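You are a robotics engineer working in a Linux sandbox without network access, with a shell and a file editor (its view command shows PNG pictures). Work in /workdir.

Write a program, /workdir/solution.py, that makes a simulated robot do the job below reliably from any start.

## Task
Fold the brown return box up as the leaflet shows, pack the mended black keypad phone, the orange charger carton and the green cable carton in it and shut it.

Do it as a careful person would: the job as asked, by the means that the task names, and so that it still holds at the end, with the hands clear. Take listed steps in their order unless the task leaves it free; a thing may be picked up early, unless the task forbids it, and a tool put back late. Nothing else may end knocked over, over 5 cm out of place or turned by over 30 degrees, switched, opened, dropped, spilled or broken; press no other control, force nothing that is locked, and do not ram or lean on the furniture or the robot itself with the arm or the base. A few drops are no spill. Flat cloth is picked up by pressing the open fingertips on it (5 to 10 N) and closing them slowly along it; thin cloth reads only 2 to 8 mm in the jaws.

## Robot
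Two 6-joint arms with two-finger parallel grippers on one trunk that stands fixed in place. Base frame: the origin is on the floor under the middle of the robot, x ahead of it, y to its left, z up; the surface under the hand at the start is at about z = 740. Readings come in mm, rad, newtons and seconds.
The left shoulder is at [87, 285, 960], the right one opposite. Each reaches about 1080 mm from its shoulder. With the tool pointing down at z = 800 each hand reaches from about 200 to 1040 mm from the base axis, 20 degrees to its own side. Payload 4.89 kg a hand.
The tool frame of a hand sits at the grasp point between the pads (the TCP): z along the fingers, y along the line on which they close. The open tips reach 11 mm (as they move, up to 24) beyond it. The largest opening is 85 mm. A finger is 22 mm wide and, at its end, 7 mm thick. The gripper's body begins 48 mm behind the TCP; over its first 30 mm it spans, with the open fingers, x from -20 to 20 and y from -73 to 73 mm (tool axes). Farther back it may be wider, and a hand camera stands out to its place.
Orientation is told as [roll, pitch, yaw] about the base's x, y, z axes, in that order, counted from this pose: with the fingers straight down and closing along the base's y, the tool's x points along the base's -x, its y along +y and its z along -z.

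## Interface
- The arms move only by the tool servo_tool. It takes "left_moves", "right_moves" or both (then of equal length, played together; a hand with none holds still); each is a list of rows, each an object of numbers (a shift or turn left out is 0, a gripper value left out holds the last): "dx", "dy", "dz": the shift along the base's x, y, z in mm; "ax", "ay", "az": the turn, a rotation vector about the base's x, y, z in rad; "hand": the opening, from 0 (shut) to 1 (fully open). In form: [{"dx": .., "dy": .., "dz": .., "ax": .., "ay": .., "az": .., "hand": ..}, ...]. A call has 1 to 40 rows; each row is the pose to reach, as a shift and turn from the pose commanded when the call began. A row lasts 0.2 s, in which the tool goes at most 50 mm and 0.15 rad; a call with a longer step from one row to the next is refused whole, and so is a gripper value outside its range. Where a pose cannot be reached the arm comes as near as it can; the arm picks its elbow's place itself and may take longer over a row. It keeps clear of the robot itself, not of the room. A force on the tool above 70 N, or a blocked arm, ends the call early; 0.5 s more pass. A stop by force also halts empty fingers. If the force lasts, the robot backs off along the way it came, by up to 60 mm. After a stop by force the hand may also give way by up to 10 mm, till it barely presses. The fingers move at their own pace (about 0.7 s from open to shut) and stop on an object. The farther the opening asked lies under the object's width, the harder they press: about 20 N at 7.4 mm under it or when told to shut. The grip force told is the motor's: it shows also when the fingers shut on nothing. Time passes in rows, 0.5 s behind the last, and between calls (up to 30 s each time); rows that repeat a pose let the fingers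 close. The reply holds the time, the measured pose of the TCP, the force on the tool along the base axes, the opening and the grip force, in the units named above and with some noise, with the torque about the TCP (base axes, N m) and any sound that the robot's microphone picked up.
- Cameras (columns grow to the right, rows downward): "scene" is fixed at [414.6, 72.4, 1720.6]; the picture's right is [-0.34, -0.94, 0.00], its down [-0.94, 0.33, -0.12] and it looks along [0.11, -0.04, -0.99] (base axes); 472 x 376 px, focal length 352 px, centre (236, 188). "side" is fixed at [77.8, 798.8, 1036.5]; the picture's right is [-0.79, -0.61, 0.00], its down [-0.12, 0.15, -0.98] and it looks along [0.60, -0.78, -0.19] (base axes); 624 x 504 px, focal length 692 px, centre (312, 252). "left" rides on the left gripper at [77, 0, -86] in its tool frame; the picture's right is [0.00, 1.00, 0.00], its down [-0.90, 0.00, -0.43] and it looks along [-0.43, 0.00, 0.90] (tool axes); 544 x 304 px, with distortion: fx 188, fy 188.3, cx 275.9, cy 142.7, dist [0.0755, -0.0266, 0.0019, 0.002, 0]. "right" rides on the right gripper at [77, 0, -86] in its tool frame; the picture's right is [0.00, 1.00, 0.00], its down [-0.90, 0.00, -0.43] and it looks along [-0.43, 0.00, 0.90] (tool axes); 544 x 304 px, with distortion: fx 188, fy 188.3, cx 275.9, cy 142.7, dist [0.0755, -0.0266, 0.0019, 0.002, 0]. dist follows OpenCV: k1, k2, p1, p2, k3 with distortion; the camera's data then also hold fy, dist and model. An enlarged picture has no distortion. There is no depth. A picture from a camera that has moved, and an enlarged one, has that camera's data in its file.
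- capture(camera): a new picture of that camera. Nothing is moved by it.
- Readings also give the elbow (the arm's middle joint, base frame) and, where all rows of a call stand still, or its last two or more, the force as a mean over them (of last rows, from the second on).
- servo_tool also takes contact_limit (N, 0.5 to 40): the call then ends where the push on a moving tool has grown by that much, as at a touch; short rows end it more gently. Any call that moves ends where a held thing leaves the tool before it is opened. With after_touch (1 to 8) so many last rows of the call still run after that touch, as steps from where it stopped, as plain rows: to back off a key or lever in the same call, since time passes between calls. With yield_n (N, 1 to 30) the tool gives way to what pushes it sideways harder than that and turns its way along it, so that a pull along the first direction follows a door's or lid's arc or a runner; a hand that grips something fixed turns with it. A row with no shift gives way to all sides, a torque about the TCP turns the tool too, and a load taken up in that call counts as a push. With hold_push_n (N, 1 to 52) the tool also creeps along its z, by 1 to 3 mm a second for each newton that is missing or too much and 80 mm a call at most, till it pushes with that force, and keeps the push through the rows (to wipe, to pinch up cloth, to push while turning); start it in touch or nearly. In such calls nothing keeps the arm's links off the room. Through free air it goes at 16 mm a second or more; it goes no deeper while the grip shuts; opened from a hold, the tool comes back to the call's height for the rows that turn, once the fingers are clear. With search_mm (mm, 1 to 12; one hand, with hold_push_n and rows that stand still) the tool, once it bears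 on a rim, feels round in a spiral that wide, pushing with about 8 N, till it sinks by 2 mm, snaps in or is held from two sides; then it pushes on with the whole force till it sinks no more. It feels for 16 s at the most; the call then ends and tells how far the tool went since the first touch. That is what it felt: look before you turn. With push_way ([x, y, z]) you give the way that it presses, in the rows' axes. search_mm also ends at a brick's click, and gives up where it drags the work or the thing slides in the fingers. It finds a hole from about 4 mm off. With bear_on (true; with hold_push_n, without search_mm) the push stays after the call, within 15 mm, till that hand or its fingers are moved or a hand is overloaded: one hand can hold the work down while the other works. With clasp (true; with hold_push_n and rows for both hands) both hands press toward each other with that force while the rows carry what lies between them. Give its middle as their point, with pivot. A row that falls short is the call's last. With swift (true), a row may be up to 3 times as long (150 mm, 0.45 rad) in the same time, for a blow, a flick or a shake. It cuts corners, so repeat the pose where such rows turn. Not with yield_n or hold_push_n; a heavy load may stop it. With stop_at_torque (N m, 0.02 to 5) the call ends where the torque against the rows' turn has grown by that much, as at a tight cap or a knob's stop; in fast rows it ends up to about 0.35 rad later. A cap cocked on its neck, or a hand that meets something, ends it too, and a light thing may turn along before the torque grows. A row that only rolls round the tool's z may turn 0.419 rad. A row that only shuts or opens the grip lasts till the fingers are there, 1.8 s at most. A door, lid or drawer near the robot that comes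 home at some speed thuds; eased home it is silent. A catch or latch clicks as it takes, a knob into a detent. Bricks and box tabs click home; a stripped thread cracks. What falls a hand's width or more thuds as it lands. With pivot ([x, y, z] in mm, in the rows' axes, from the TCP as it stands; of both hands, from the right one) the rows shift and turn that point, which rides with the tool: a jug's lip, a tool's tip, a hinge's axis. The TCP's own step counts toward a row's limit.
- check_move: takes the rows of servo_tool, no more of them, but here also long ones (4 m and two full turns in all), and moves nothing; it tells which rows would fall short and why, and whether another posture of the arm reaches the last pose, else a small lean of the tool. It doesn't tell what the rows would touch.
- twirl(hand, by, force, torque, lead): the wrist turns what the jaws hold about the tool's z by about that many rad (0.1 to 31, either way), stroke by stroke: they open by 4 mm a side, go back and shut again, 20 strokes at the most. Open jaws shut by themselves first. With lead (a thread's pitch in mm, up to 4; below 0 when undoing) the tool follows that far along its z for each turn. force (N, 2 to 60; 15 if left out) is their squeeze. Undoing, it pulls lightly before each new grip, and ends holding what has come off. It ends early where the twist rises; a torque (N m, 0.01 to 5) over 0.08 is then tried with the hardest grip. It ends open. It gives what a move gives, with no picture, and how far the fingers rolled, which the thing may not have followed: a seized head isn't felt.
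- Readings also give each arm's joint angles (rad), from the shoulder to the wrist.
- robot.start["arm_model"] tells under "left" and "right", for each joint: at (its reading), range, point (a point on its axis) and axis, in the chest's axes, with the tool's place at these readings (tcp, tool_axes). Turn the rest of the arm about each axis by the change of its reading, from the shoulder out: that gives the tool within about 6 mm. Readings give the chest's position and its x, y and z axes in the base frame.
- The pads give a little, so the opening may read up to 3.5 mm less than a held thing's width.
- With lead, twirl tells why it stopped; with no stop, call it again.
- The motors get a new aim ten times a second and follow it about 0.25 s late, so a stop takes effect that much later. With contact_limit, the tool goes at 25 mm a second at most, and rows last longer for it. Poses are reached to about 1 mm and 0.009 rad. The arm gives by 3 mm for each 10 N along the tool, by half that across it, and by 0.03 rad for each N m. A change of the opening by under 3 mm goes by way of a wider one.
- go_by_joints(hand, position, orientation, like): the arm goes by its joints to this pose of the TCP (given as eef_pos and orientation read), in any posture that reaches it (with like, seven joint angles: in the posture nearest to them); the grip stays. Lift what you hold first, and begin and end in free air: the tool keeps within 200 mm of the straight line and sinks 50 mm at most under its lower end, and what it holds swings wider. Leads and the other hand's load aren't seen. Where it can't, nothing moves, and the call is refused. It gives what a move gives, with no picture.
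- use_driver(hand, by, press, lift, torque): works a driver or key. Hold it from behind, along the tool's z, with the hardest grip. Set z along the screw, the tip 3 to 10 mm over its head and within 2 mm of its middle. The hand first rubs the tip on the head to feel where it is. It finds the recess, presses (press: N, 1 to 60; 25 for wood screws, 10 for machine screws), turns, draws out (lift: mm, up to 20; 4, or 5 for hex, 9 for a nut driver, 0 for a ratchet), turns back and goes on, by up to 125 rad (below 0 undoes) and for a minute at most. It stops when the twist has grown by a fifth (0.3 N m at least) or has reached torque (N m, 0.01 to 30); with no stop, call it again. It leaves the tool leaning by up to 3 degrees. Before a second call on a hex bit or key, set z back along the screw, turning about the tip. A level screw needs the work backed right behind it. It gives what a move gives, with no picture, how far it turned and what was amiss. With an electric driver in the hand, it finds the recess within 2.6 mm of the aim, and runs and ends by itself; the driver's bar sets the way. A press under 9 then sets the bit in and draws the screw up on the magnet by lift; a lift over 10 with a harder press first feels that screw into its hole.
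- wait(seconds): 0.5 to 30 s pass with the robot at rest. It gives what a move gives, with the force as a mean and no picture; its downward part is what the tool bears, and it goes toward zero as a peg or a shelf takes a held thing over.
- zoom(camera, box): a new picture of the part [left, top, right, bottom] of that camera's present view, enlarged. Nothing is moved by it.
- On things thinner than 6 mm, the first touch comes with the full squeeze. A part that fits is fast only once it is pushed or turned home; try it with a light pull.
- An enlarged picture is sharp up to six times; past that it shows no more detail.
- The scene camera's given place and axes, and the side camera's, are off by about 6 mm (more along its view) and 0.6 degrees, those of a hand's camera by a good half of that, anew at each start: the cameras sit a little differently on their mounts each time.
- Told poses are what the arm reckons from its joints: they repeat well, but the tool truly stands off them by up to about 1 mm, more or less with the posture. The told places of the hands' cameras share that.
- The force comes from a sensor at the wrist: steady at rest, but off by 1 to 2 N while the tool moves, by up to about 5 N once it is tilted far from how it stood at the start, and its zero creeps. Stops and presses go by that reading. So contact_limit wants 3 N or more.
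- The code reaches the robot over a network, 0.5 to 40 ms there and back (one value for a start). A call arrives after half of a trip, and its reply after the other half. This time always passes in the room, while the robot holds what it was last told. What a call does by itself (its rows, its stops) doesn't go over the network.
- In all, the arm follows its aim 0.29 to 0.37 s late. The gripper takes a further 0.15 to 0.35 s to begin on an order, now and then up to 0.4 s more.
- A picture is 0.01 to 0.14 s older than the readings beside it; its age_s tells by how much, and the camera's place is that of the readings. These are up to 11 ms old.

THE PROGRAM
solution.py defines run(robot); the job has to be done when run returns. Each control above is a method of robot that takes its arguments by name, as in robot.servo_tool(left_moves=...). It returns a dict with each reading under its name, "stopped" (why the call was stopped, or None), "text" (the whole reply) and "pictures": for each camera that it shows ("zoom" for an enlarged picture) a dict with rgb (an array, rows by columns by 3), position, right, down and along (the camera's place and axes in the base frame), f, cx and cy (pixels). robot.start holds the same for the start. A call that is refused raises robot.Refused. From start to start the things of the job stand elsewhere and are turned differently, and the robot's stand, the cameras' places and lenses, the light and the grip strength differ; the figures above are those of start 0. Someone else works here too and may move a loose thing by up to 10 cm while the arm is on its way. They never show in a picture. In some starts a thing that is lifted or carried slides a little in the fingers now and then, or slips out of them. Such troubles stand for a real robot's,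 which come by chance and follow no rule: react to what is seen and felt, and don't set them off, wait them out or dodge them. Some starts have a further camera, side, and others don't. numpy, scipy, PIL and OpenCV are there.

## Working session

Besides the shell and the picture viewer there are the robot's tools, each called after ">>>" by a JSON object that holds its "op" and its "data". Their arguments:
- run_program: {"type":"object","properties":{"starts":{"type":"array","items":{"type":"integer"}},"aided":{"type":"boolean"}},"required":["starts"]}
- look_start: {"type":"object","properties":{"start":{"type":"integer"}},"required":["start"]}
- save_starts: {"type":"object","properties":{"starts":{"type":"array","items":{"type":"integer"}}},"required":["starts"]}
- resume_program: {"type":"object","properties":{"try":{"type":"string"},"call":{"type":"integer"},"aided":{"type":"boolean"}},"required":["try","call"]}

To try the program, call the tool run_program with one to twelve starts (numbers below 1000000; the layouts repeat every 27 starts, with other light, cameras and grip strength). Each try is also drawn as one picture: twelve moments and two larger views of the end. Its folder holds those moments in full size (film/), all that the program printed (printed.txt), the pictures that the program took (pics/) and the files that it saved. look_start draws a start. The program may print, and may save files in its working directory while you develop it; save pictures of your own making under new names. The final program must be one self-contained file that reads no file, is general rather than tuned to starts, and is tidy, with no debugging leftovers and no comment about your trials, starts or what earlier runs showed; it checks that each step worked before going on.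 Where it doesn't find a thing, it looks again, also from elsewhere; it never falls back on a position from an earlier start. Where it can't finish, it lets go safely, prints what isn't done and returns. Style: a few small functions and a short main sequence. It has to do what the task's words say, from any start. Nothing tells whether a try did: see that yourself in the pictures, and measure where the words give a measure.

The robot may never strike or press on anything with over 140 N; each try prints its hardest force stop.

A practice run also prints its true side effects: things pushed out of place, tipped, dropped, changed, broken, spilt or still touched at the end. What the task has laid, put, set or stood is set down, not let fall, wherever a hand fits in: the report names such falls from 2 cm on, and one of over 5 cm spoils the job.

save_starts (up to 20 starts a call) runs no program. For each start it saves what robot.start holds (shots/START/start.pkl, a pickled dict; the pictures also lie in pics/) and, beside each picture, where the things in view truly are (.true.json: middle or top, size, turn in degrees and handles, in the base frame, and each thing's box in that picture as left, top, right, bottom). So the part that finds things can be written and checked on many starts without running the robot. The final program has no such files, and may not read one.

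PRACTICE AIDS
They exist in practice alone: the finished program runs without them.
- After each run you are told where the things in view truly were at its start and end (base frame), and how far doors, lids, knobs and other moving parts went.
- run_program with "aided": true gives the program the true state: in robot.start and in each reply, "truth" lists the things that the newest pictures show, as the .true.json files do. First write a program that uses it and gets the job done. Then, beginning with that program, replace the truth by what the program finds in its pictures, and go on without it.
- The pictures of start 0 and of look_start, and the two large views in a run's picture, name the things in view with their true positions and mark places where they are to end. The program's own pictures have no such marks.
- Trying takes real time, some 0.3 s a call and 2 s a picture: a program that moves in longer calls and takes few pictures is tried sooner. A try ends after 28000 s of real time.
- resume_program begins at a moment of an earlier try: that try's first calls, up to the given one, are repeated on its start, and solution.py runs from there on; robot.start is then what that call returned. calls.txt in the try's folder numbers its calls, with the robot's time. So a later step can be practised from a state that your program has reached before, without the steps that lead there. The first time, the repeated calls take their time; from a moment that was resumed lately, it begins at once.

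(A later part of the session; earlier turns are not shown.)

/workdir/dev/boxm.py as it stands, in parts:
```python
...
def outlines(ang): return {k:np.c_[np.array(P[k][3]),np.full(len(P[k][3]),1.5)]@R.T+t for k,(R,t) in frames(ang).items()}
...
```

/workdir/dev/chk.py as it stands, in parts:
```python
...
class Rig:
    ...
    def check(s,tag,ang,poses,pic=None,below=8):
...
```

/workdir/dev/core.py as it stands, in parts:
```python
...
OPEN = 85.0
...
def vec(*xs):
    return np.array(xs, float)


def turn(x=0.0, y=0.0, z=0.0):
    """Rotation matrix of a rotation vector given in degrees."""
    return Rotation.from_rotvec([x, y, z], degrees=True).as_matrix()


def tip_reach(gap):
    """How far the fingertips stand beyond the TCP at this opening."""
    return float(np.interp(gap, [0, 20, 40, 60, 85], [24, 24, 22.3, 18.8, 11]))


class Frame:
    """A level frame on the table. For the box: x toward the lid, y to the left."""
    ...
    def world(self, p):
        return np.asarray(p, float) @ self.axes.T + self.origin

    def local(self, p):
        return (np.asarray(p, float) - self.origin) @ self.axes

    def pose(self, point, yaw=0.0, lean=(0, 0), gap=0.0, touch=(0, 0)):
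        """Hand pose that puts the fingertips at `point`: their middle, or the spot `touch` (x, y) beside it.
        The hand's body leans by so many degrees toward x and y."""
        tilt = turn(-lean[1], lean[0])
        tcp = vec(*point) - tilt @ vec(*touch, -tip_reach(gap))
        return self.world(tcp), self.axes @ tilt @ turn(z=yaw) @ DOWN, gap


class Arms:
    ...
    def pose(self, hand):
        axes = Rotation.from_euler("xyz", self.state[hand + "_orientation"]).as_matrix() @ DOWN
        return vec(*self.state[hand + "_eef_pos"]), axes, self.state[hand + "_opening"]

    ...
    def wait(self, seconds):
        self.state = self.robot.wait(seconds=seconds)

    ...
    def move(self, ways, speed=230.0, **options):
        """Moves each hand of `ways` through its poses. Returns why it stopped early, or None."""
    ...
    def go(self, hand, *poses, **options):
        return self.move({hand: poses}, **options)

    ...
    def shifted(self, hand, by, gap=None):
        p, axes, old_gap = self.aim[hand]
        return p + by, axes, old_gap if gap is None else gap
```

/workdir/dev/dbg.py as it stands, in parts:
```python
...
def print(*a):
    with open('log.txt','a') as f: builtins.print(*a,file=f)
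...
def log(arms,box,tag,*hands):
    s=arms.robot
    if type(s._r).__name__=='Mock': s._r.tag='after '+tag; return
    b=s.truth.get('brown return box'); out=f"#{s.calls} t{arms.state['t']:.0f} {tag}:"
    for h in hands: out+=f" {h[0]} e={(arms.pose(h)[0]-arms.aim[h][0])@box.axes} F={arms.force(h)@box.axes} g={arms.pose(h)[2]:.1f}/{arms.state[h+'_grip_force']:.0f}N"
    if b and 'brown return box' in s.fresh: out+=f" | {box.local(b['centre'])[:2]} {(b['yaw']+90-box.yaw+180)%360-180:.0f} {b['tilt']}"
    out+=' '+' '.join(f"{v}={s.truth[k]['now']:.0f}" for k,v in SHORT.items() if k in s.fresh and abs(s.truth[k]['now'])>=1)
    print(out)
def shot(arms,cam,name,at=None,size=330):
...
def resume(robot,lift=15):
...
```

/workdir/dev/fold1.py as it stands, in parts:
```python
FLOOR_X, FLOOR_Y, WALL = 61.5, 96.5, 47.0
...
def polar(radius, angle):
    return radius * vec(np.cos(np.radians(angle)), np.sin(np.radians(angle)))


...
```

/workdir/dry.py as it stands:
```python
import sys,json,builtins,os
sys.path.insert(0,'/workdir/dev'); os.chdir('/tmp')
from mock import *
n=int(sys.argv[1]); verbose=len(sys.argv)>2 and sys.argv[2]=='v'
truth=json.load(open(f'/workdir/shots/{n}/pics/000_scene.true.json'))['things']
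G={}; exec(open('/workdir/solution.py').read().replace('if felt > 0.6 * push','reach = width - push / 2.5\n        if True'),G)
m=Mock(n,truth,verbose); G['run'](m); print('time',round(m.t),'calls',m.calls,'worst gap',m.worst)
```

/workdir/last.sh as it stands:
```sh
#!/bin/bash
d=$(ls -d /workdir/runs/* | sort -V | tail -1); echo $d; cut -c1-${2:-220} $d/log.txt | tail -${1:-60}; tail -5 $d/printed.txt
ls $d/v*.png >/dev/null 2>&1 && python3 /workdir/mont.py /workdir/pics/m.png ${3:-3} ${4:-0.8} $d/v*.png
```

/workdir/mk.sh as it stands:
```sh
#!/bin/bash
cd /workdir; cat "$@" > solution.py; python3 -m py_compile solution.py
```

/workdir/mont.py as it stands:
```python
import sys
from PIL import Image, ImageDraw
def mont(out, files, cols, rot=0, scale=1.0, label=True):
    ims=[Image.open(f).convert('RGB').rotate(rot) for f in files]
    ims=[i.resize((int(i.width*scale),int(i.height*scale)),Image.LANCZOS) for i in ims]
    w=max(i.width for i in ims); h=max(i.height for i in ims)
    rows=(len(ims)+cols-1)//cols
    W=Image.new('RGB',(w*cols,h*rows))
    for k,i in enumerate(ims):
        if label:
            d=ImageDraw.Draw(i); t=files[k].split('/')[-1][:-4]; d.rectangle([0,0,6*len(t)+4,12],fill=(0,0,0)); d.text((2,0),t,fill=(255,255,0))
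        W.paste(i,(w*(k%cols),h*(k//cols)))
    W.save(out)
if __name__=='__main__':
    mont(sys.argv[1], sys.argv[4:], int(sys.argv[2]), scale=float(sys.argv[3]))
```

```bash
cd /workdir && cat dev/boxm.py dev/chk.py
```

```text
"""Kinematic model of the box (dev): sample points of each panel for given crease angles."""
import numpy as np, cv2
from scipy.spatial.transform import Rotation as Rot
def rect(x0,x1,y0,y1): return [(x0,y0),(x1,y0),(x1,y1),(x0,y1)]
mir=lambda P:[(x,-y) for x,y in P]
WING=[(215,93),(199,130.7),(157,130.7),(142.7,123.3),(129.3,114.5),(121,106.4),(116.7,100),(115,93)]
BE=[(58.5,100),(112.7,100),(112.7,131),(93,141.8),(58.5,141.8)]
FE=[(-58.5,100),(-117.7,100),(-117.7,131),(-97.5,141.8),(-58.5,141.8)]
# name: parent, hinge point, axis, outline
P={'floor':(None,None,None,rect(-61.5,61.5,-96.5,96.5)),
'LS':('floor',(0,96.5),(1,0),rect(-58.5,58.5,96.5,143.7)),'RS':('floor',(0,-96.5),(-1,0),rect(-58.5,58.5,-143.7,-96.5)),
'LBE':('LS',(58.2,0),(0,-1),BE),'RBE':('RS',(58.2,0),(0,-1),mir(BE)),'LFE':('LS',(-58.2,0),(0,1),FE),'RFE':('RS',(-58.2,0),(0,1),mir(FE)),
'FW':('floor',(-61.5,0),(0,1),rect(-108.6,-61.5,-98.7,98.7)),'WT':('FW',(-108.6,0),(0,1),rect(-115.6,-108.6,-94,94)),'IW':('WT',(-115.6,0),(0,1),rect(-160.4,-115.6,-91,91)),
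'BW':('floor',(61.5,0),(0,-1),rect(61.5,108.5,-96.5,96.5)),'LID':('BW',(108.5,0),(0,-1),rect(108.5,221.5,-92.8,92.8)),
'FL':('LID',(221.5,0),(0,-1),[(221.5,-87),(259.7,-74.5),(259.7,74.5),(221.5,87)]),'LW':('LID',(0,92),(1,0),WING),'RW':('LID',(0,-92),(-1,0),mir(WING))}
def grid(poly,step=2.5):
    poly=np.array(poly,np.float32); lo,hi=poly.min(0),poly.max(0)
    G=[(x,y) for x in np.arange(lo[0],hi[0],step) for y in np.arange(lo[1],hi[1],step) if cv2.pointPolygonTest(poly,(float(x),float(y)),False)>=0]
    for a,b in zip(poly,np.roll(poly,-1,0)): G+=list(np.linspace(a,b,int(np.linalg.norm(b-a)/1.5)+2))
    return np.c_[np.array(G),np.full(len(G),1.5)]
GR={k:grid(v[3]) for k,v in P.items()}
def frames(ang):
    F={}
    for k,(par,h,ax,_) in P.items():
        if par is None: F[k]=(np.eye(3),np.zeros(3)); continue
        R0,t0=F[par]; h=np.array([*h,1.5]); Q=Rot.from_rotvec(np.array([*ax,0.])*np.radians(ang.get(k,0))).as_matrix()
        F[k]=(R0@Q,R0@(h-Q@h)+t0)
    return F
def points(ang): return {k:GR[k]@R.T+t for k,(R,t) in frames(ang).items()}
def outlines(ang): return {k:np.c_[np.array(P[k][3]),np.full(len(P[k][3]),1.5)]@R.T+t for k,(R,t) in frames(ang).items()}
def clear(S,ang,below=8):
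    """spheres in the box frame -> {panel: clearance}"""
    from scipy.spatial import cKDTree
    out={}
    for k,pts in points(ang).items():
        d=cKDTree(pts).query(S[:,:3])[0]-S[:,3]-1.5
        if d.min()<below: out[k]=round(float(d.min()),1)
    return out
def draw(name,ang,spheres,scale=2.0):
    from PIL import Image,ImageDraw
    W,H=int(520*scale),int(330*scale); im=Image.new('RGB',(W*2,H),'white'); d=ImageDraw.Draw(im)
    for v,(i,sg,off) in enumerate(((0,1,230),(1,-1,260))):
        f=lambda p:(v*W+(sg*p[i]+off)*scale,H-(p[2]+15)*scale)
        d.line([(v*W,H-15*scale),(v*W+W,H-15*scale)],fill='blue')
        for S,c in zip(spheres,('red','green','gray')):
            for s in S:
                x,y=f(s); r=s[3]*scale
                if v*W<x<v*W+W: d.ellipse([x-r,y-r,x+r,y+r],outline=c)
        for k,o in outlines(ang).items(): d.line([f(p) for p in [*o,o[0]]],fill='brown',width=2)
    im.save(name)
"""clearance of given hand poses: against the box and each other"""
import sys,os; sys.path.insert(0,'/workdir/dev')
from mock import *; import boxm
exec(open('/workdir/dev/core.py').read())
np.set_printoptions(precision=1,suppress=True,linewidth=200)
class Rig:
    def __init__(s,n,box):
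        s.m=Mock(n); s.box=box
    def put(s,h,pose):
        a=s.m.arm[h]; x,R,_,_=a.fk(a.q); rv=Rot.from_matrix(pose[1]@R.T).as_rotvec()
        for t in np.linspace(0,1,12): e=a.ik(x+(pose[0]-x)*t,Rot.from_rotvec(rv*t).as_matrix()@R)
        S=np.concatenate(a.spheres(pose[2])); S[:,:3]=s.box.local(S[:,:3]); return S,e
    def check(s,tag,ang,poses,pic=None,below=8):
        S={}; out=tag
        for h,p in poses.items():
            S[h],e=s.put(h,p); out+=f' | {h[0]} {boxm.clear(S[h],ang,below)}'+(f' REACH{e:.0f}' if e>1 else '')
            big=S[h][S[h][:,3]>4.5]; low=(big[:,2]-big[:,3]).min()
            if low<8: out+=f' LOW{low:.0f}'
        if len(S)==2: g=gap(S['left'],S['right']); out+=f' | gap {g[0]:.0f} at {g[1]}'
        print(out)
        if pic: boxm.draw(pic,ang,list(S.values()))
```

```bash
cd /workdir && python3 -c "
import json
for t in json.load(open('shots/24/pics/000_scene.true.json'))['things']:
    if 'box' not in t['name'] or 'inside' in t['name'] or t['name']=='brown return box': print(t)
" | cut -c1-300
cat > /tmp/c1.py <<'E'
import sys; sys.path.insert(0,'/workdir/dev')
from chk import *
box=Frame((521,73,740),0); rig=Rig(24,box)
T=dict(LS=90,RS=90,LBE=90,RBE=90,LFE=90,RFE=90,FW=90,WT=90,IW=90,LW=90,RW=90,FL=59)
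A=dict(T,BW=7,LID=8)
rig.check('phone',A,{'right':box.pose((23,22,6),90,gap=52)},below=15)
rig.check('charger',A,{'right':box.pose((-12,-52,11),0,gap=52)},below=15)
rig.check('cable',A,{'right':box.pose((-22,31,7),0,gap=78)},below=15)
def P(bw,lid,d=113,off=1.5):
    a,b=np.radians(bw),np.radians(bw+lid)
    return 61.5+47*np.cos(a)+d*np.cos(b)+off*np.sin(b),1.5+47*np.sin(a)+d*np.sin(b)-off*np.cos(b)
Ah=box.pose((-58,65,50),0,(-10,30))
for bw,lid,lean,under in [(7,8,20,12),(30,12,10,12),(60,16,0,12),(90,20,0,12)]:
    x,z=P(bw,lid); rig.check(f'B {bw} {lid}',dict(T,BW=bw,LID=lid),{'left':Ah,'right':box.pose((x-under*np.sin(np.radians(lean)),-40,z-under),0,(lean,-10),touch=(-11,0))},below=15)
for lid in (20,40,55,70):
    x,z=P(90,lid,90); rig.check(f'B2 {lid}',dict(T,BW=90,LID=lid),{'left':Ah,'right':box.pose((x,-40,z),0,(0,-15),touch=(-11,0))},below=15,pic='/workdir/pics/c.png' if lid==55 else None)
E
python3 /tmp/c1.py
```

```text
{'name': 'brown return box', 'centre': [524.0, 34.0, 741.0], 'size': [193.0, 123.0, 3.0], 'yaw': -95.0, 'tilt': 0, 'foot_top_z': [740.0, 743.0], 'box': [173, 158, 247, 229]}
{'name': 'mended black keypad phone', 'centre': [507.0, -213.0, 748.0], 'size': [45.0, 104.0, 16.0], 'yaw': -139.0, 'tilt': 0, 'foot_top_z': [740.0, 756.0], 'box': [256, 236, 293, 254]}
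{'name': 'brown return box inside', 'top': [525.0, 34.0, 743.0], 'size': [166.0, 86.0], 'yaw': -95.0}
{'name': 'orange charger carton', 'centre': [645.0, -195.0, 752.0], 'size': [44.0, 68.0, 24.0], 'yaw': 56.0, 'tilt': 0, 'foot_top_z': [740.0, 764.0], 'box': [282, 192, 310, 214]}
{'name': 'green cable carton', 'centre': [777.0, -201.0, 749.0], 'size': [38.0, 70.0, 18.0], 'yaw': -100.0, 'tilt': 0, 'foot_top_z': [740.0, 758.0], 'box': [309, 156, 335, 182]}
{'name': 'yellow polishing cloth', 'centre': [503.0, -472.0, 760.0], 'corners': [[438.0, -547.0, 741.0], [521.0, -552.0, 741.0], [578.0, -421.0, 741.0], [499.0, -382.0, 752.0]], 'top_z': 808.0, 'own_corners': [[578.0, -421.0, 741.0], [560.0, -513.0, 743.0], [438.0, -547.0, 741.0], [525.0, -409.0, 75
{'name': 'green bench cloth', 'centre': [724.0, -476.0, 765.0], 'corners': [[644.0, -461.0, 755.0], [642.0, -536.0, 745.0], [792.0, -534.0, 752.0], [783.0, -388.0, 760.0]], 'top_z': 808.0, 'own_corners': [[644.0, -461.0, 755.0], [642.0, -536.0, 745.0], [688.0, -518.0, 767.0], [749.0, -366.0, 741.0]]
phone | r {'floor': 3.3, 'LBE': 6.5, 'BW': 6.7}
charger | r {'floor': 8.3, 'RS': -2.1}
cable | r {'floor': 4.1, 'LS': -0.4, 'WT': 11.7, 'IW': 11.7}
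B 7 8 | l {'LFE': -0.9, 'FW': -1.4, 'WT': -2.5, 'IW': -0.6} | r {'LID': -0.4, 'FL': -6.2} | gap 257 at [-65.4  63.8 136.3]
B 30 12 | l {'LFE': -0.9, 'FW': -1.4, 'WT': -2.5, 'IW': -0.6} | r {'LID': -0.2, 'FL': -0.2} | gap 219 at [-68.2  61.  153.7]
B 60 16 | l {'LFE': -0.9, 'FW': -1.4, 'WT': -2.5, 'IW': -0.6} | r {'LID': 0.0, 'FL': 0.0} | gap 168 at [-68.2  61.  153.7]
B 90 20 | l {'LFE': -0.9, 'FW': -1.4, 'WT': -2.5, 'IW': -0.6} | r {'LID': -3.0, 'FL': -0.1} | gap 123 at [-68.2  61.  153.7]
B2 20 | l {'LFE': -0.9, 'FW': -1.4, 'WT': -2.5, 'IW': -0.6} | r {'LID': 0.9, 'FL': 7.8} | gap 129 at [-68.2  61.  153.7]
B2 40 | l {'LFE': -0.9, 'FW': -1.4, 'WT': -2.5, 'IW': -0.6, 'FL': 7.3} | r {'LID': 0.9, 'FL': 14.5} | gap 106 at [-68.2  61.  153.7]
B2 55 | l {'LFE': -0.9, 'FW': -1.4, 'WT': -2.5, 'IW': -0.6, 'FL': -6.3, 'LW': 12.8} | r {'LID': 0.7} | gap 90 at [-68.2  61.  153.7]
B2 70 | l {'LFE': -0.9, 'FW': -1.4, 'WT': -2.5, 'IW': -0.6, 'LID': -0.3, 'FL': -4.8, 'LW': 5.7} | r {'LID': 0.1} | gap 77 at [-68.2  61.  153.7]
```

```bash
cd /workdir && cat > dev/pack1.py <<'E'


def nearest_yaw(yaw, wanted):
    """The same line of the jaws, half turns apart, that lies nearest to `wanted`."""
    return (yaw - wanted + 90) % 180 + wanted - 90


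def pack(arms, box, thing, width, across, offset, low, spot, place_yaw, slide=0):
    """thing: frame with x along the long side."""
    yaw = nearest_yaw(thing.yaw + (0 if across else 90), box.yaw + place_yaw) - thing.yaw
    grip = lambda z, gap: thing.pose(turn(z=yaw) @ vec(offset, 0, z), yaw, gap=gap)
    wide = min(width + 16, OPEN)
    arms.go('right', grip(90, wide))
    arms.go('right', grip(low, wide))
    lift = tip_reach(width) - tip_reach(wide)
    arms.go('right', arms.shifted('right', vec(0, 0, lift), width + 4), arms.shifted('right', vec(0, 0, lift), width - 9))
    arms.wait(0.5)
    log(arms, box, 'gripped', 'right')
    def at(z, gap, dx=0):
        p, axes, _ = box.pose(vec(spot[0] + dx, spot[1], z) + turn(z=place_yaw) @ vec(offset, 0, 0), place_yaw, gap=width)
        return p, axes, gap
    arms.go('right', arms.shifted('right', vec(0, 0, 65)), at(low + 65, width - 9, -slide))
    arms.go('right', at(low + 8, width - 9, -slide), speed=150)
    arms.go('right', at(low + 3.3, width - 9, -slide), at(low + 3.3, width - 9), speed=40)
    log(arms, box, 'set down', 'right')
    arms.go('right', at(low + 3.3, width + 6))
    arms.go('right', at(90, width + 6))
    log(arms, box, 'let go', 'right')


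def on_lid(wall, lid, along, flap=0.0, down=0.0):
    """A point (x, z) on the outside of the lid, or `down` its flap, at these angles of the creases."""
    last = wall + lid + (flap if down else 0)
    return vec(FLOOR_X, 1.5) + polar(WALL, wall) + polar(along, wall + lid) + polar(down, wall + lid + flap) + polar(1.5, last - 90)


def shut_lid(arms, box):
    behind = lambda p, lean=0: box.pose((p[0], -40, p[1]), 0, (lean, -15), touch=(-11, 0))
    before = lambda p: box.pose((p[0], 40, p[1]), 0, (-5, 15), touch=(11, 0))
    strip = lambda z: box.pose((-58, 70, z), 0, (-10, 25))
    arms.move({'left': [strip(100), strip(60)], 'right': [behind((100, 130)), behind((240, 130), 20)]})
    arms.move({'left': [strip(45)], 'right': [behind((240, 12), 20)]}, speed=150)
    log(arms, box, 'ready', 'left', 'right')
    under = lambda wall, lid, lean: behind(on_lid(wall, lid, 113) - polar(13, 90 - lean), lean)
    arms.go('right', behind((215, 16), 20), under(10, 8, 20), under(25, 11, 12), under(40, 13, 5), under(55, 15, 0), speed=120)
    log(arms, box, 'rising', 'left', 'right')
    arms.go('right', *[behind(on_lid(wall, lid, 98)) for wall, lid in ((70, 17), (80, 19), (90, 21), (90, 33), (90, 45))], speed=120)
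    log(arms, box, 'lid45', 'left', 'right')
    shot(arms, 'side', 'lid45', box.world((0, 0, 60)), 330)
    arms.go('left', strip(56), box.pose((-100, 70, 65), 0, (-10, 25)), before((-90, 100)))
    log(arms, box, 'left off', 'left', 'right')
    arms.go('right', *[behind(on_lid(90, lid, 98)) for lid in (52, 59, 66)], speed=60)
    log(arms, box, 'lid66', 'left', 'right')
    flap = lambda lid, angle: before(on_lid(90, lid, 113, angle, 22))
    arms.go('left', flap(58, 45), flap(66, 62), speed=80)
    log(arms, box, 'taken over', 'left', 'right')
    shot(arms, 'side', 'taken', box.world((0, 0, 60)), 330)
    arms.go('right', behind((-30, 115)), behind((75, 80)), behind((72, 28)), behind((63, 28)), speed=150)
    log(arms, box, 'backed', 'left', 'right')
    arms.go('left', *[flap(66, a) for a in (75, 90, 100, 110)], speed=40)
    log(arms, box, 'flap bent', 'left', 'right')
    shot(arms, 'side', 'bent', box.world((0, 0, 60)), 330)
    arms.go('left', flap(71, 108), flap(77, 104), speed=40)
    log(arms, box, 'flap in', 'left', 'right')
    shot(arms, 'side', 'in', box.world((0, 0, 60)), 330)
    arms.go('left', before((-62, 54)), before((-64, 90)), speed=80)
    log(arms, box, 'released', 'left', 'right')
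    arms.go('left', before((-25, 90)))
    arms.go('left', before((-25, 60)), before((-25, 48)), speed=40)
    log(arms, box, 'pressed', 'left', 'right')
    shot(arms, 'side', 'pressed', box.world((0, 0, 60)), 330)
    arms.go('left', before((-25, 100)), speed=80)
    log(arms, box, 'left up', 'left', 'right')
    arms.go('right', behind((75, 30)), behind((75, 100)), speed=80)
    log(arms, box, 'right up', 'left', 'right')
    arms.move({'left': [box.pose((-25, 220, 130))], 'right': [box.pose((75, -200, 130))]})
    shot(arms, 'side', 'shut', box.world((0, 0, 60)), 330)
    arms.wait(10)
    shot(arms, 'scene', 'shut', box.world((0, 0, 60)), 330)
    log(arms, box, 'end')
E
cat > dev/m4.py <<'E'
def run(robot):
    mock=type(robot).__name__=='Mock'
    robot,arms,box=resume(robot)
    if mock: box=Frame((521,73,740),0)
    print(box.origin,box.yaw)
    G={'p':Frame((507,-213,740),-139+90),'c':Frame((645,-195,740),56+90),'k':Frame((777,-201,740),-100+90)}
    pack(arms,box,G['p'],45,True,-8,3,(22,30),90)
    pack(arms,box,G['c'],44,True,-13,11,(1,-49),0)
    pack(arms,box,G['k'],70,False,0,6,(-22,25),0,4)
    arms.go('right',box.pose((0,-100,130)))
    shot(arms,'side','packed',box.world((0,0,20)),300)
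    for k,t in robot.truth.items():
        if 'carton' in k or 'phone' in k: print(k,box.local(t['centre']),t['yaw'],t['tilt'])
    shut_lid(arms,box)
E
./mk.sh dev/core.py dev/dbg.py dev/fold1.py dev/lid1.py dev/pack1.py dev/m4.py && python3 dry.py 24
```

```text
  4 t=  8.5 after gripped          r  n= 9 gap= -54 low=  64 lim=1.19 w2=[1.57, 1.57] HANDS
  5 t=  9.4 after gripped          r  n= 2 gap= -36 low=  40 lim=1.19 w2=[1.57, 1.57] HANDS
  6 t= 10.3 after gripped          r  n= 2 gap= -19 low=  35 lim=1.18 w2=[1.57, 1.57] HANDS
  7 t= 11.0 after set down         r  n= 1 gap= -19 low=  37 lim=1.18 w2=[1.57, 1.57] HANDS
  8 t= 11.9 after set down         r  n= 2 gap= -63 low=  79 lim=1.19 w2=[1.57, 1.57] HANDS
  9 t= 15.6 after let go           r  n=16 gap= -49 low= 120 lim=1.10 w2=[1.57, 1.57] HANDS
 12 t= 20.0 after gripped          r  n= 8 gap=  -9 low=  72 lim=1.13 w2=[1.57, 1.57] HANDS
 13 t= 20.9 after gripped          r  n= 2 gap= -10 low=  48 lim=1.10 w2=[1.57, 1.57] HANDS
 14 t= 21.8 after gripped          r  n= 2 gap=  -8 low=  43 lim=1.10 w2=[1.57, 1.57] HANDS
 15 t= 22.5 after set down         r  n= 1 gap=  -8 low=  45 lim=1.10 w2=[1.57, 1.57] HANDS
 16 t= 23.4 after set down         r  n= 2 gap= -10 low=  83 lim=1.14 w2=[1.57, 1.57] HANDS
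 17 t= 25.9 after let go           r  n=10 gap=  -4 low= 119 lim=1.19 w2=[1.57, 1.57] HANDS
 20 t= 31.1 after gripped          r  n=12 gap= -39 low=  65 lim=1.19 w2=[1.57, 1.57] HANDS
 21 t= 32.0 after gripped          r  n= 2 gap=  -6 low=  41 lim=1.19 w2=[1.57, 1.57] HANDS
 22 t= 32.9 after gripped          r  n= 2 gap=   3 low=  36 lim=1.19 w2=[1.57, 1.57] HANDS
 23 t= 33.6 after set down         r  n= 1 gap=   3 low=  41 lim=1.19 w2=[1.57, 1.57] HANDS
 24 t= 34.5 after set down         r  n= 2 gap= -31 low=  81 lim=1.19 w2=[1.57, 1.57] HANDS
 25 t= 35.6 after let go           r  n= 3 gap= -19 low= 127 lim=1.10 w2=[1.57, 1.57] HANDS
time 70 calls 41 worst gap (np.float64(-63.397103047523295), 'after set down')
```

```bash
cd /workdir && sed -i "s|    print(box.origin,box.yaw)|    print(box.origin,box.yaw); arms.go('left',box.pose((0,290,150),0))|" dev/m4.py && ./mk.sh dev/core.py dev/dbg.py dev/fold1.py dev/lid1.py dev/pack1.py dev/m4.py && python3 dry.py 24
```

```text
time 72 calls 42 worst gap (np.float64(36.833930628027126), 'after lid66')
```

>>> {"op": "resume_program", "data": {"try": "032_start24", "call": 175, "aided": true}}

```text
start 24: the program ran to its end; ended at 370 s after 57 calls; force stops 0; side effects: none; picture: runs/033_start24/film.png
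truly, at the start (base frame, mm): brown return box middle [524.0, 34.0, 741.0], turned -95.0 degrees; mended black keypad phone middle [507.0, -213.0, 748.0], turned -139.0 degrees; brown return box inside top [525.0, 34.0, 743.0], turned -95.0 degrees; orange charger carton middle [645.0, -195.0, 752.0], turned 56.0 degrees; green cable carton middle [777.0, -201.0, 749.0], turned -100.0 degrees; brown return box left side middle [535.0, 153.0, 741.0], turned to 0.0 degrees (shut 90.0, open 0.0); brown return box left back ear middle [619.0, 145.0, 741.0], turned to 0.0 degrees (shut 90.0, open 0.0); brown return box back wall middle [609.0, 26.0, 741.0], turned to -0.0 degrees (shut 90.0, open 0.0); brown return box left front ear middle [448.0, 161.0, 741.0], turned to -0.0 degrees (shut 90.0, open 0.0); yellow polishing cloth middle [503.0, -472.0, 760.0], its own corners [[578.0, -421.0, 741.0], [560.0, -513.0, 743.0], [438.0, -547.0, 741.0], [525.0, -409.0, 750.0]], 24% lying open; brown return box front wall middle [439.0, 41.0, 741.0], turned to -0.0 degrees (shut 90.0, open 0.0); brown return box left lid wing middle [701.0, 127.0, 741.0], turned to 0.0 degrees (shut 90.0, open 0.0); brown return box wall top middle [412.0, 44.0, 741.0], turned to -0.0 degrees (shut 90.0, open 0.0); brown return box lid middle [688.0, 19.0, 741.0], turned to -0.0 degrees (shut 90.0, open 0.0); brown return box inner wall middle [386.0, 46.0, 741.0], turned to -0.0 degrees (shut 90.0, open 0.0); green bench cloth middle [724.0, -476.0, 765.0], its own corners [[644.0, -461.0, 755.0], [642.0, -536.0, 745.0], [688.0, -518.0, 767.0], [749.0, -366.0, 741.0]], 22% lying open
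truly, at the end (base frame, mm): brown return box middle [519.0, 72.0, 741.0], turned -94.0 degrees; mended black keypad phone middle [543.0, 100.0, 751.0], turned 176.0 degrees; brown return box inside top [521.0, 72.0, 743.0], turned -94.0 degrees; orange charger carton middle [516.0, 22.0, 755.0], turned 88.0 degrees; green cable carton middle [498.0, 99.0, 752.0], turned 176.0 degrees; brown return box right back ear middle [572.0, -2.0, 765.0], turned to 89.4 degrees (shut 90.0, open 0.0); brown return box left side middle [526.0, 168.0, 765.0], turned to 90.4 degrees (shut 90.0, open 0.0); brown return box right lid wing middle [517.0, -20.0, 769.0], turned to 91.3 degrees (shut 90.0, open 0.0); brown return box left lid wing middle [531.0, 164.0, 769.0], turned to 89.5 degrees (shut 90.0, open 0.0); brown return box right side middle [512.0, -24.0, 765.0], turned to 90.4 degrees (shut 90.0, open 0.0); brown return box left back ear middle [582.0, 137.0, 765.0], turned to 89.4 degrees (shut 90.0, open 0.0); brown return box back wall middle [581.0, 67.0, 765.0], turned to 87.4 degrees (shut 90.0, open 0.0); brown return box lid middle [526.0, 72.0, 786.0], turned to 94.8 degrees (shut 90.0, open 0.0); brown return box wall top middle [460.0, 77.0, 789.0], turned to 87.5 degrees (shut 90.0, open 0.0); brown return box inner wall middle [464.0, 76.0, 766.0], turned to 91.6 degrees (shut 90.0, open 0.0); brown return box lid flap middle [469.0, 76.0, 765.0], turned to 84.9 degrees (shut 90.0, open 0.0)
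truly, parts that move: brown return box left side turns from 90 (shut) to 0 (open) degrees: 0 at the start, 0 to 90.5 on the way, 90.4 at the end; brown return box left back ear turns from 90 (shut) to 0 (open) degrees: 0 at the start, 0 to 90.1 on the way, 89.4 at the end; brown return box back wall turns from 90 (shut) to 0 (open) degrees: -0 at the start, -0.1 to 90.5 on the way, 87.4 at the end; brown return box left front ear turns from 90 (shut) to 0 (open) degrees: -0 at the start, -0 to 89.6 on the way, 89.6 at the end; brown return box front wall turns from 90 (shut) to 0 (open) degrees: -0 at the start, -0 to 89.6 on the way, 89.4 at the end; brown return box left lid wing turns from 90 (shut) to 0 (open) degrees: 0 at the start, 0 to 158.5 on the way, 89.5 at the end; brown return box wall top turns from 90 (shut) to 0 (open) degrees: -0 at the start, -0 to 88.3 on the way, 87.5 at the end; brown return box lid turns from 90 (shut) to 0 (open) degrees: -0 at the start, -0 to 94.8 on the way, 94.8 at the end
```

```bash
cd /workdir && ./last.sh 80 250 4 0.8
```

```text
/workdir/runs/033_start24
[521.  73. 740.] -1.0
#7 t290 gripped: r e=[-0.5 -0.2  1.3] F=[0.8 0.2 2.6] g=44.8/40N | [0. 0.] 0 0 LS=90 RS=90 LFE=90 LBE=89 RBE=87 FW=89 WT=87 IW=92 LW=90 RW=92
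#10 t296 set down: r e=[-0.2 -0.1  1.3] F=[ 0.6  0.7 -0.3] g=44.8/40N | [0. 0.] 0 0 LS=90 RS=90 LFE=90 LBE=89 RBE=87 FW=89 WT=87 IW=92 BW=7 LID=8 LW=90
#12 t298 let go: r e=[-0.8 -0.5  1.6] F=[ 1.2  0.2 -0.4] g=51.2/0N | [0. 0.] 0 0 LS=90 RS=90 LFE=90 LBE=89 RBE=87 FW=89 WT=87 IW=92 BW=7 LID=8 LW=90
#16 t306 gripped: r e=[-1.  -0.5  0.5] F=[ 0.8  0.2 -0.3] g=44.0/40N | [0. 0.] 0 0 LS=90 RS=90 LFE=90 LBE=89 RBE=87 BW=7 LID=8 FL=59 LW=90 RW=92
#19 t312 set down: r e=[-0.4 -0.8  0.7] F=[ 0.6  0.7 -0.7] g=44.0/40N | [0. 0.] 0 0 LS=90 RS=90 LFE=90 LBE=89 RBE=87 FW=89 WT=87 IW=92 BW=7 LID=8 RW=92
#21 t314 let go: r e=[-1.1  0.2  0.7] F=[ 1.1  0.1 -0.6] g=50.1/0N | [0. 0.] 0 0 LS=90 RS=90 LFE=90 LBE=89 RBE=87 FW=89 WT=87 IW=92 BW=7 LID=8 RW=92
#25 t321 gripped: r e=[-0.5 -0.2  0.9] F=[0.9 0.1 0.1] g=68.9/39N | [0. 0.] 0 0 LS=90 RS=90 LFE=90 LBE=89 RBE=87 LID=8 FL=59 LW=90 RW=92
#28 t327 set down: r e=[-0.9  0.1  1. ] F=[ 0.8  0.4 -0.2] g=68.9/39N | [0. 0.] 0 0 LS=90 RS=90 LFE=90 LBE=89 RBE=87 FW=89 WT=87 IW=92 BW=7 LID=8 LW=90
#30 t329 let go: r e=[-1.  -0.1  0.3] F=[ 1.2  0.9 -0.7] g=76.4/0N | [0. 0.] 0 0 LS=90 RS=90 LFE=90 LBE=89 RBE=87 FW=89 WT=87 IW=92 BW=7 LID=8 LW=90
mended black keypad phone [22.5 29.4 11. ] 179.0 0
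orange charger carton [  0.9 -51.   15. ] 91.0 0
green cable carton [-22.4  24.6  12. ] 179.0 0
#35 t335 ready: l e=[0.5 0.1 5.6] F=[-3.2  1.5 14.4] g=0.0/30N r e=[-0.7  0.4  0.9] F=[ 2.6  2.6 -0.1] g=0.0/33N | [0. 0.] 0 0 LS=90 LFE=90 LBE=89 FW=90 WT=88 IW=92 BW=7 LID=8 FL=59 LW=90 RW=92
#36 t338 rising: l e=[0.5 0.1 5.6] F=[-3.   1.7 13.4] g=0.0/30N r e=[-0.8  0.3  0.5] F=[2.2 1.1 0.2] g=0.0/31N | [0. 0.] 0 0 LS=90 LFE=90 LBE=89 RBE=87 FW=90 WT=88 IW=92 LID=31 FL=59 LW=90 RW=92
#37 t340 lid45: l e=[0.4 0.1 5.6] F=[-3.8  1.3 14.2] g=0.0/29N r e=[-0.6  0.6  1.3] F=[1.7 1.1 0.9] g=0.0/33N | [0. 0.] 0 0 LS=90 RS=90 LFE=90 LBE=90 FW=90 WT=88 IW=92 LID=44 FL=59 LW=90 RW=92
#39 t342 left off: l e=[-0.2  0.  -0.2] F=[-0.6  0.4 -1.3] g=0.0/30N r e=[-1.1  0.6  1.2] F=[1.2 2.3 1.5] g=0.0/33N | [-2. -1.] -1 0 LS=90 RS=90 LBE=90 RBE=90 FW=89 WT=88 BW=90 LID=43 FL=59 LW=90 RW=92
#40 t343 lid66: l e=[ 0.3  0.  -0.1] F=[-0.6  0.4 -1.3] g=0.0/30N r e=[-0.4  0.6  1. ] F=[1.1 1.6 1.9] g=0.0/33N | [-3.  -1.1] -2 0 LS=90 RS=90 LBE=90 RBE=90 FW=89 WT=88 BW=90 LID=64 FL=59 LW=90 RW=92
#41 t345 taken over: l e=[0.3 0.5 0.4] F=[-0.8 -0.2 -0.4] g=0.0/30N r e=[-0.4  0.5  0.7] F=[0.8 1.2 0.2] g=0.0/33N | [-3.  -1.1] -2 0 LS=90 RS=90 LBE=90 RBE=90 FW=89 WT=88 BW=90 LID=67 FL=63 LW=90 RW=92
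#43 t347 backed: l e=[0.2 0.7 0.3] F=[-1.4  0.4 -0.3] g=0.0/29N r e=[-0.7 -0.3  0.7] F=[ 0.7  2.  -0.1] g=0.0/34N | [-3.  -1.1] -2 0 RS=90 LFE=90 LBE=90 RBE=90 FW=89 WT=88 BW=90 LID=66 FL=66 LW=90 RW=92
#44 t348 flap bent: l e=[-0.8  0.6  0.3] F=[-4.3  1.6  1.1] g=0.0/31N r e=[-0.2 -0.2  0.9] F=[ 3.4 -0.3  0.2] g=0.0/31N | [-1. -1.] -3 0 LS=90 RS=90 LFE=90 RBE=89 FW=89 WT=88 BW=86 LID=71 FL=97 LW=90 RW=92
#46 t350 flap in: l e=[-0.2  0.5  0.2] F=[-3.7  0.5 -0.4] g=0.0/31N r e=[-0.6  0.3  1. ] F=[2.6 0.1 0.8] g=0.0/30N | [-1. -1.] -3 0 LS=90 LFE=90 RBE=89 FW=89 WT=88 IW=92 BW=87 LID=81 FL=94 LW=90 RW=92
#48 t352 released: l e=[0.1 0.6 0.2] F=[-0.6  0.5 -1.1] g=0.0/30N r e=[-0.8  0.4  0.8] F=[0.9 1.5 0.2] g=0.0/32N | [-2. -1.] -3 0 RS=90 LFE=90 RBE=89 FW=89 WT=88 IW=92 BW=86 LID=80 FL=93 LW=90 RW=92
#50 t354 pressed: l e=[ 0.3  0.6 -0. ] F=[-1.7  0.4  0.3] g=0.0/30N r e=[-0.4  0.4  0.7] F=[ 0.5  2.  -0.1] g=0.0/33N | [-2. -1.] -3 0 LS=90 LFE=90 RBE=89 FW=89 WT=88 IW=92 BW=87 LID=95 FL=85 LW=90 RW=91
#52 t356 left up: l e=[-0.1  0.6 -0.5] F=[-0.5 -0.1 -1.4] g=0.0/30N r e=[-0.4  0.4  0.6] F=[0.3 1.8 0.1] g=0.0/33N | [-2. -1.] -3 0 RS=90 LFE=90 RBE=89 FW=89 WT=88 IW=92 BW=87 LID=95 FL=85 LW=90 RW=91
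#53 t358 right up: l e=[-0.1  0.6 -0.7] F=[-1.   0.3 -1.2] g=0.0/30N r e=[-0.5  0.5  0.6] F=[ 1.1  1.7 -0.3] g=0.0/34N | [-2. -1.] -3 0 LS=90 LFE=90 RBE=89 FW=89 WT=88 IW=92 BW=87 LID=95 FL=85 LW=90 RW=91
#57 t370 end: | [-2. -1.] -3 0 LS=90 RS=90 LBE=89 RBE=89 WT=88 IW=92 BW=87 LID=95 FL=85 LW=90 RW=91
```

View /workdir/pics/m.png

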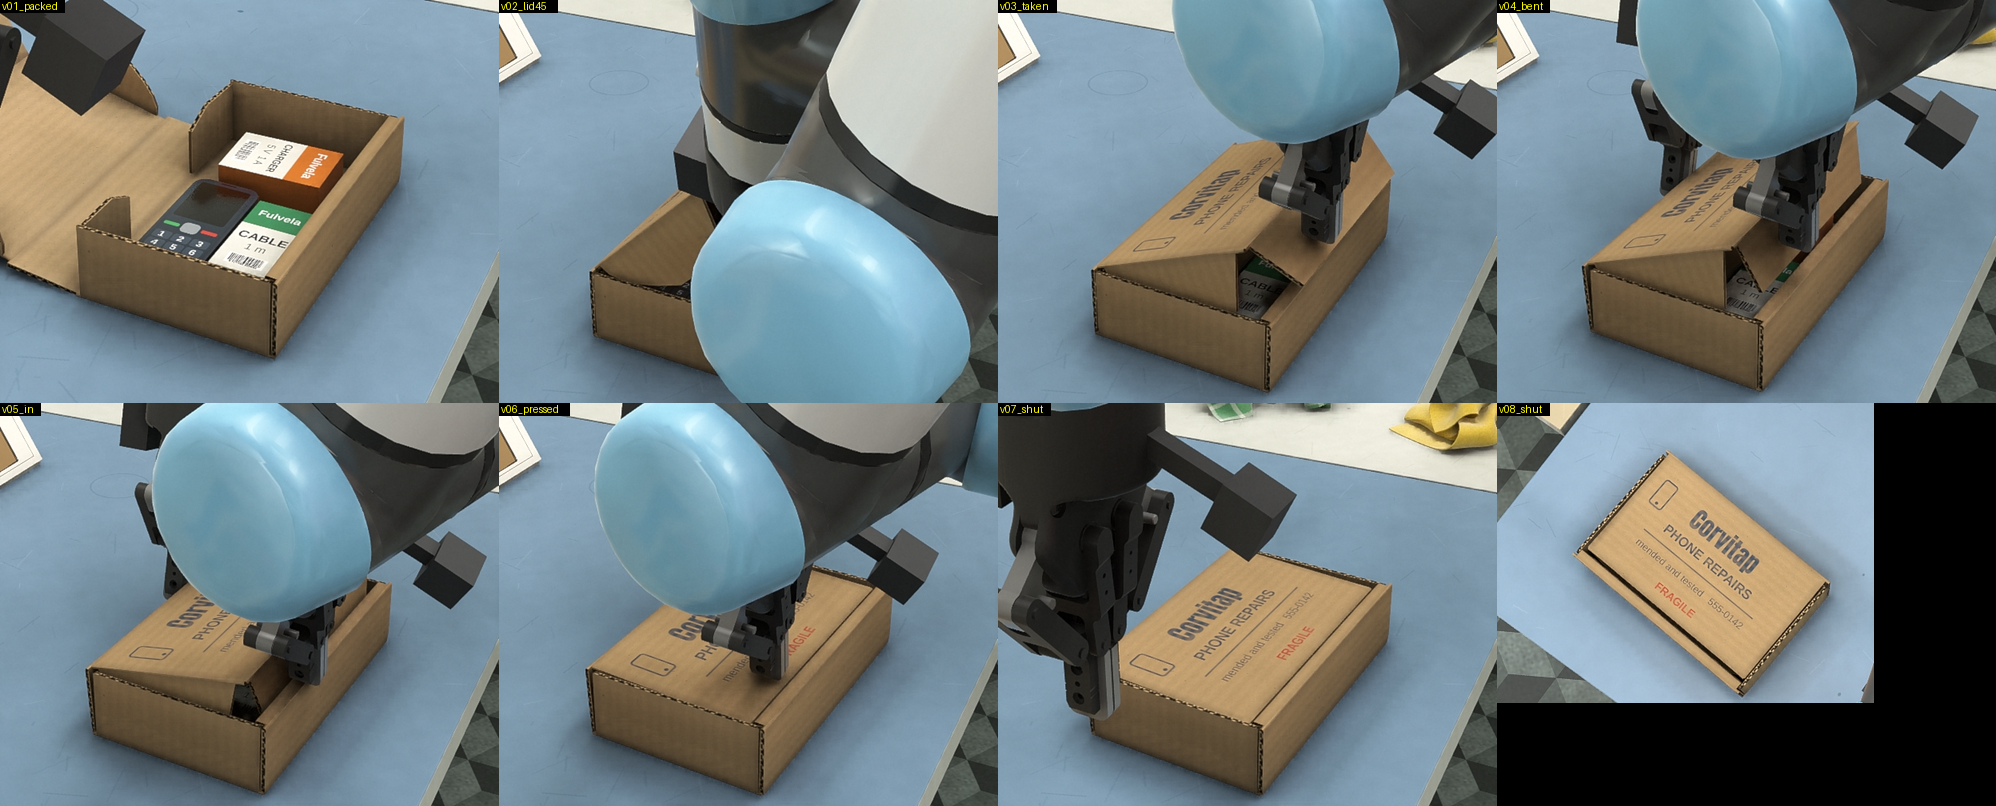

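```bash
cd /workdir
cp dev/pack1.py dev/pack1_ok.py; cat rect.py | head -40; cat dev/ov.py | head -30; ls pics | head -50; python3 -c "
import json,glob,collections
c=collections.Counter()
for f in glob.glob('shots/*/pics/*.true.json'):
    for t in json.load(open(f))['things']: c[t['name']]+=1
print(c)
"; cat shots/24/pics/000_left.json
```

```text
import json,numpy as np,cv2
from scipy.optimize import least_squares
d='runs/004_start0/pics/'
import glob
fs=sorted(glob.glob(d+'*zoom.png'))[:4]
a=np.radians(-53.7); c=np.array([541,148.])
S=4
us=np.arange(-160,160,1/S); vs=np.arange(280,-180,-1/S)
U,V=np.meshgrid(us,vs)
def rect(f,a,c):
    cam=json.load(open(f[:-4]+'.json')); im=cv2.imread(f)
    P=np.stack([c[0]+np.cos(a)*U-np.sin(a)*V,c[1]+np.sin(a)*U+np.cos(a)*V,743+0*U],-1)-np.array(cam['position'])
    z=P@np.array(cam['along'])
    x=cam['cx']+cam['f']*(P@np.array(cam['right']))/z-0.5; y=cam['cy']+cam['f']*(P@np.array(cam['down']))/z-0.5
    return cv2.remap(im,x.astype('f4'),y.astype('f4'),cv2.INTER_CUBIC), (x>1)&(y>1)&(x<im.shape[1]-2)&(y<im.shape[0]-2)
def full(a,c):
    A=0;W=0
    for f in fs:
        r,m=rect(f,a,c); A=A+r*m[...,None].astype(float); W=W+m
    r,m=rect('runs/003_start0/pics/002_zoom.png',a,c); A=A+r*m[...,None]*0.01; W=W+m*0.01
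    return (A/np.maximum(W,1e-3)[...,None]).astype('u1')
# symmetrise
def mask(im): return cv2.GaussianBlur(((im[...,2].astype(int)-im[...,0])>10).astype('f4'),(0,0),2)
from scipy.optimize import minimize
def cost(p):
    m=mask(full(a+p[0]/100,c+p[1]*np.array([np.cos(a),np.sin(a)])))[120:-60,50:-50]
    return np.abs(m-m[:,::-1]).mean()
r=minimize(cost,[0,0],method='Nelder-Mead',options=dict(initial_simplex=[[0,0],[1,0],[0,3]],maxfev=40))
print(r.x,r.fun)
p=r.x; c=c+p[1]*np.array([np.cos(a),np.sin(a)]); a=a+p[0]/100
im=full(a,c)
m=(mask(im)>0.5).astype('u1')
cs,h=cv2.findContours(m,cv2.RETR_CCOMP,cv2.CHAIN_APPROX_NONE)
for k in cs:
    if cv2.contourArea(k)>500:
        ap=cv2.approxPolyDP(k,2.5,True)[:,0]
        print([(round(float(us[x]),1),round(float(vs[y]),1)) for x,y in ap])
g=cv2.cvtColor(im,cv2.COLOR_BGR2GRAY).astype(float)
prof=cv2.GaussianBlur(g[:,(160-25)*S:(160+25)*S].mean(1)[:,None],(0,0),4)[:,0]
from scipy.signal import find_peaks
import json,pickle,numpy as np,cv2,glob
S=0.27
xs=np.arange(1050,100,-1/S); ys=np.arange(560,-460,-1/S)
Y,X=np.meshgrid(ys,xs)
out=[]
for n in range(27):
    c=pickle.load(open(f'shots/{n}/start.pkl','rb'))['pictures']['scene']
    P=np.stack([X,Y,740+0*X],-1)-np.array(c['position']); z=P@np.array(c['along'])
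    u=c['cx']+c['f']*(P@np.array(c['right']))/z-.5; v=c['cy']+c['f']*(P@np.array(c['down']))/z-.5
    im=cv2.remap(c['rgb'],u.astype('f4'),v.astype('f4'),cv2.INTER_LINEAR)
    cv2.putText(im,str(n),(3,16),0,0.6,(255,0,0),2); out.append(im)
out.append(out[0]*0)
cv2.imwrite('pics/m.png',np.vstack([np.hstack(out[i:i+7]) for i in range(0,28,7)])[...,::-1])
all0.png
all1.png
all2.png
blankA.png
c.png
cA.png
cB.png
cC.png
cD.png
leafA.png
m.png
rect.png
Counter({'brown return box': 108, 'mended black keypad phone': 108, 'brown return box inside': 108, 'orange charger carton': 108, 'green cable carton': 108, 'brown return box back wall': 104, 'green bench cloth': 100, 'brown return box lid': 96, 'brown return box right lid wing': 92, 'brown return box left back ear': 92, 'brown return box left lid wing': 88, 'brown return box lid flap': 84, 'brown return box right back ear': 80, 'brown return box right side': 80, 'brown return box left side': 72, 'yellow polishing cloth': 56, 'brown return box front wall': 48, 'brown return box right front ear': 40, 'brown return box wall top': 32, 'box folding leaflet': 32, 'small white spray': 28, 'brown return box left front ear': 28, 'brown return box inner wall': 20, 'teal port panel': 8, 'purple wipes packet': 4, 'caddy leaflet': 4})
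{"position": [471.8, 113.9, 1102.5], "right": [-0.001, 1.0, 0.0], "down": [0.9034, 0.0009, 0.4289], "along": [0.4289, 0.0005, -0.9034], "f": 188.0, "cx": 275.9, "cy": 142.7, "fy": 188.3, "dist": [0.0755, -0.0266, 0.0019, 0.002, 0], "model": "radial", "age_s": 0.115}
```

```bash
cd /workdir && cat > /tmp/ov2.py <<'E'
import json,pickle,numpy as np,cv2,sys
sys.path.insert(0,'/workdir/dev'); import boxm
S=0.34
xs=np.arange(1080,150,-1/S); ys=np.arange(520,-400,-1/S)
Y,X=np.meshgrid(ys,xs)
out=[]
for n in range(27):
    c=pickle.load(open(f'shots/{n}/start.pkl','rb'))['pictures']['scene']
    P=np.stack([X,Y,740+0*X],-1)-np.array(c['position']); z=P@np.array(c['along'])
    u=c['cx']+c['f']*(P@np.array(c['right']))/z-.5; v=c['cy']+c['f']*(P@np.array(c['down']))/z-.5
    im=cv2.remap(c['rgb'],u.astype('f4'),v.astype('f4'),cv2.INTER_LINEAR)
    px=lambda p:(int((ys[0]-p[1])*S),int((xs[0]-p[0])*S))
    for t in json.load(open(f'shots/{n}/pics/000_scene.true.json'))['things']:
        a=np.radians(t.get('yaw',0)); 
        if t['name']=='brown return box':
            a+=np.pi/2; R=np.array([[np.cos(a),-np.sin(a)],[np.sin(a),np.cos(a)]])
            for o in boxm.outlines({}).values(): cv2.polylines(im,[np.array([px(R@p[:2]+t['centre'][:2]) for p in o])],True,(255,255,0))
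            print(n,t['centre'][:2],(t['yaw']+90+180)%360-180,end=' ')
        elif 'size' in t and 'box ' not in t['name'] or 'leaflet' in t['name'] and 'size' in t:
            R=np.array([[np.cos(a),-np.sin(a)],[np.sin(a),np.cos(a)]]); s=np.array(t['size'][:2])/2
            cv2.polylines(im,[np.array([px(R@(s*k)+t['centre'][:2]) for k in ((1,1),(1,-1),(-1,-1),(-1,1))])],True,(255,0,0))
            if 'spray' not in t['name'] and 'teal' not in t['name'] and 'wipes' not in t['name']: print(t['name'].split()[-2],[int(v) for v in t['centre'][:2]],int(t['yaw']),end=' ')
    print()
    cv2.putText(im,str(n),(3,16),0,0.6,(255,0,0),2); out.append(im)
out+=[out[0]*0]*3
cv2.imwrite('pics/m.png',np.vstack([np.hstack(out[i:i+6]) for i in range(0,30,6)])[...,::-1])
E
python3 /tmp/ov2.py
```

```text
0 [541.0, 148.0] 36.0 keypad [458, -68] -104 charger [733, 21] 122 cable [641, -94] 99 
1 [498.0, 211.0] 26.0 keypad [606, -167] 38 charger [654, -47] 65 cable [453, -16] 1 
2 [371.0, 53.0] 21.0 keypad [296, -238] 96 charger [500, -204] -134 cable [547, -108] 3 folding [849, 20] -90 
3 [645.0, 106.0] 175.0 keypad [521, -132] 93 charger [641, -160] 128 cable [779, -156] -4 
4 [458.0, 144.0] -13.0 keypad [446, -122] -130 charger [613, -99] -77 cable [746, -61] -76 
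5 [516.0, -41.0] 36.0 keypad [602, -281] -2 charger [810, -205] 153 cable [723, -203] 161 
6 [397.0, 142.0] 8.0 keypad [396, -107] 57 charger [502, -75] 88 cable [602, -83] 54 
7 [443.0, 105.0] -19.0 keypad [348, -105] 27 charger [657, -86] -57 cable [457, -130] 24 folding [825, 50] -88 
8 [627.0, 10.0] -66.0 keypad [471, -195] -172 charger [565, -313] -147 cable [684, -317] 14 
9 [362.0, 128.0] 2.0 keypad [484, -225] 99 charger [487, -133] -128 cable [303, -111] -8 folding [791, 12] -88 
10 [491.0, 146.0] 118.0 keypad [553, -93] -156 charger [372, -65] 21 cable [638, -105] -3 
11 [549.0, -36.0] -23.0 keypad [422, -226] -98 charger [609, -283] 24 cable [704, -288] 130 
12 [502.0, -34.0] 107.0 keypad [696, -201] 23 charger [583, -275] -32 cable [754, -319] 83 
13 [536.0, 65.0] -8.0 keypad [438, -165] 154 charger [664, -211] -15 cable [552, -153] -157 
14 [418.0, 168.0] 54.0 keypad [350, -219] -180 charger [372, -48] -3 cable [462, -153] 136 
15 [543.0, 176.0] 14.0 keypad [510, -92] 51 charger [632, -80] -145 cable [745, -60] 173 
16 [418.0, 132.0] 55.0 keypad [599, -192] -78 charger [352, -88] -123 cable [564, -51] 140 folding [771, 80] -93 
17 [559.0, 204.0] -154.0 keypad [458, -139] -157 charger [546, -104] 174 cable [667, -9] 17 folding [895, 28] -102 
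18 [528.0, 149.0] 9.0 keypad [488, -155] -39 charger [597, -165] -169 cable [708, -123] -70 
19 [334.0, 181.0] 4.0 keypad [463, -78] -87 charger [356, -49] -34 cable [575, -94] 37 folding [799, 136] -90 caddy [782, -630] -90 
20 [610.0, 211.0] 140.0 keypad [430, 82] 29 charger [687, -79] -9 cable [549, -10] 117 
21 [599.0, -10.0] 21.0 keypad [586, -218] 78 charger [586, -330] 15 cable [687, -307] -54 
22 [443.0, 115.0] 8.0 keypad [595, -110] 179 charger [454, -89] -91 cable [708, -137] -129 
23 [519.0, 203.0] 154.0 keypad [421, -78] -70 charger [550, -112] 89 cable [709, 47] -6 
24 [524.0, 34.0] -5.0 keypad [507, -213] -139 charger [645, -195] 56 cable [777, -201] -100 
25 [484.0, 116.0] 63.0 keypad [332, -65] 16 charger [630, -115] 162 cable [653, -10] -53 folding [846, 61] -91 
26 [511.0, 10.0] 53.0 keypad [356, -176] -30 charger [649, -172] -24 cable [483, -242] 176 folding [872, -29] -96 
```

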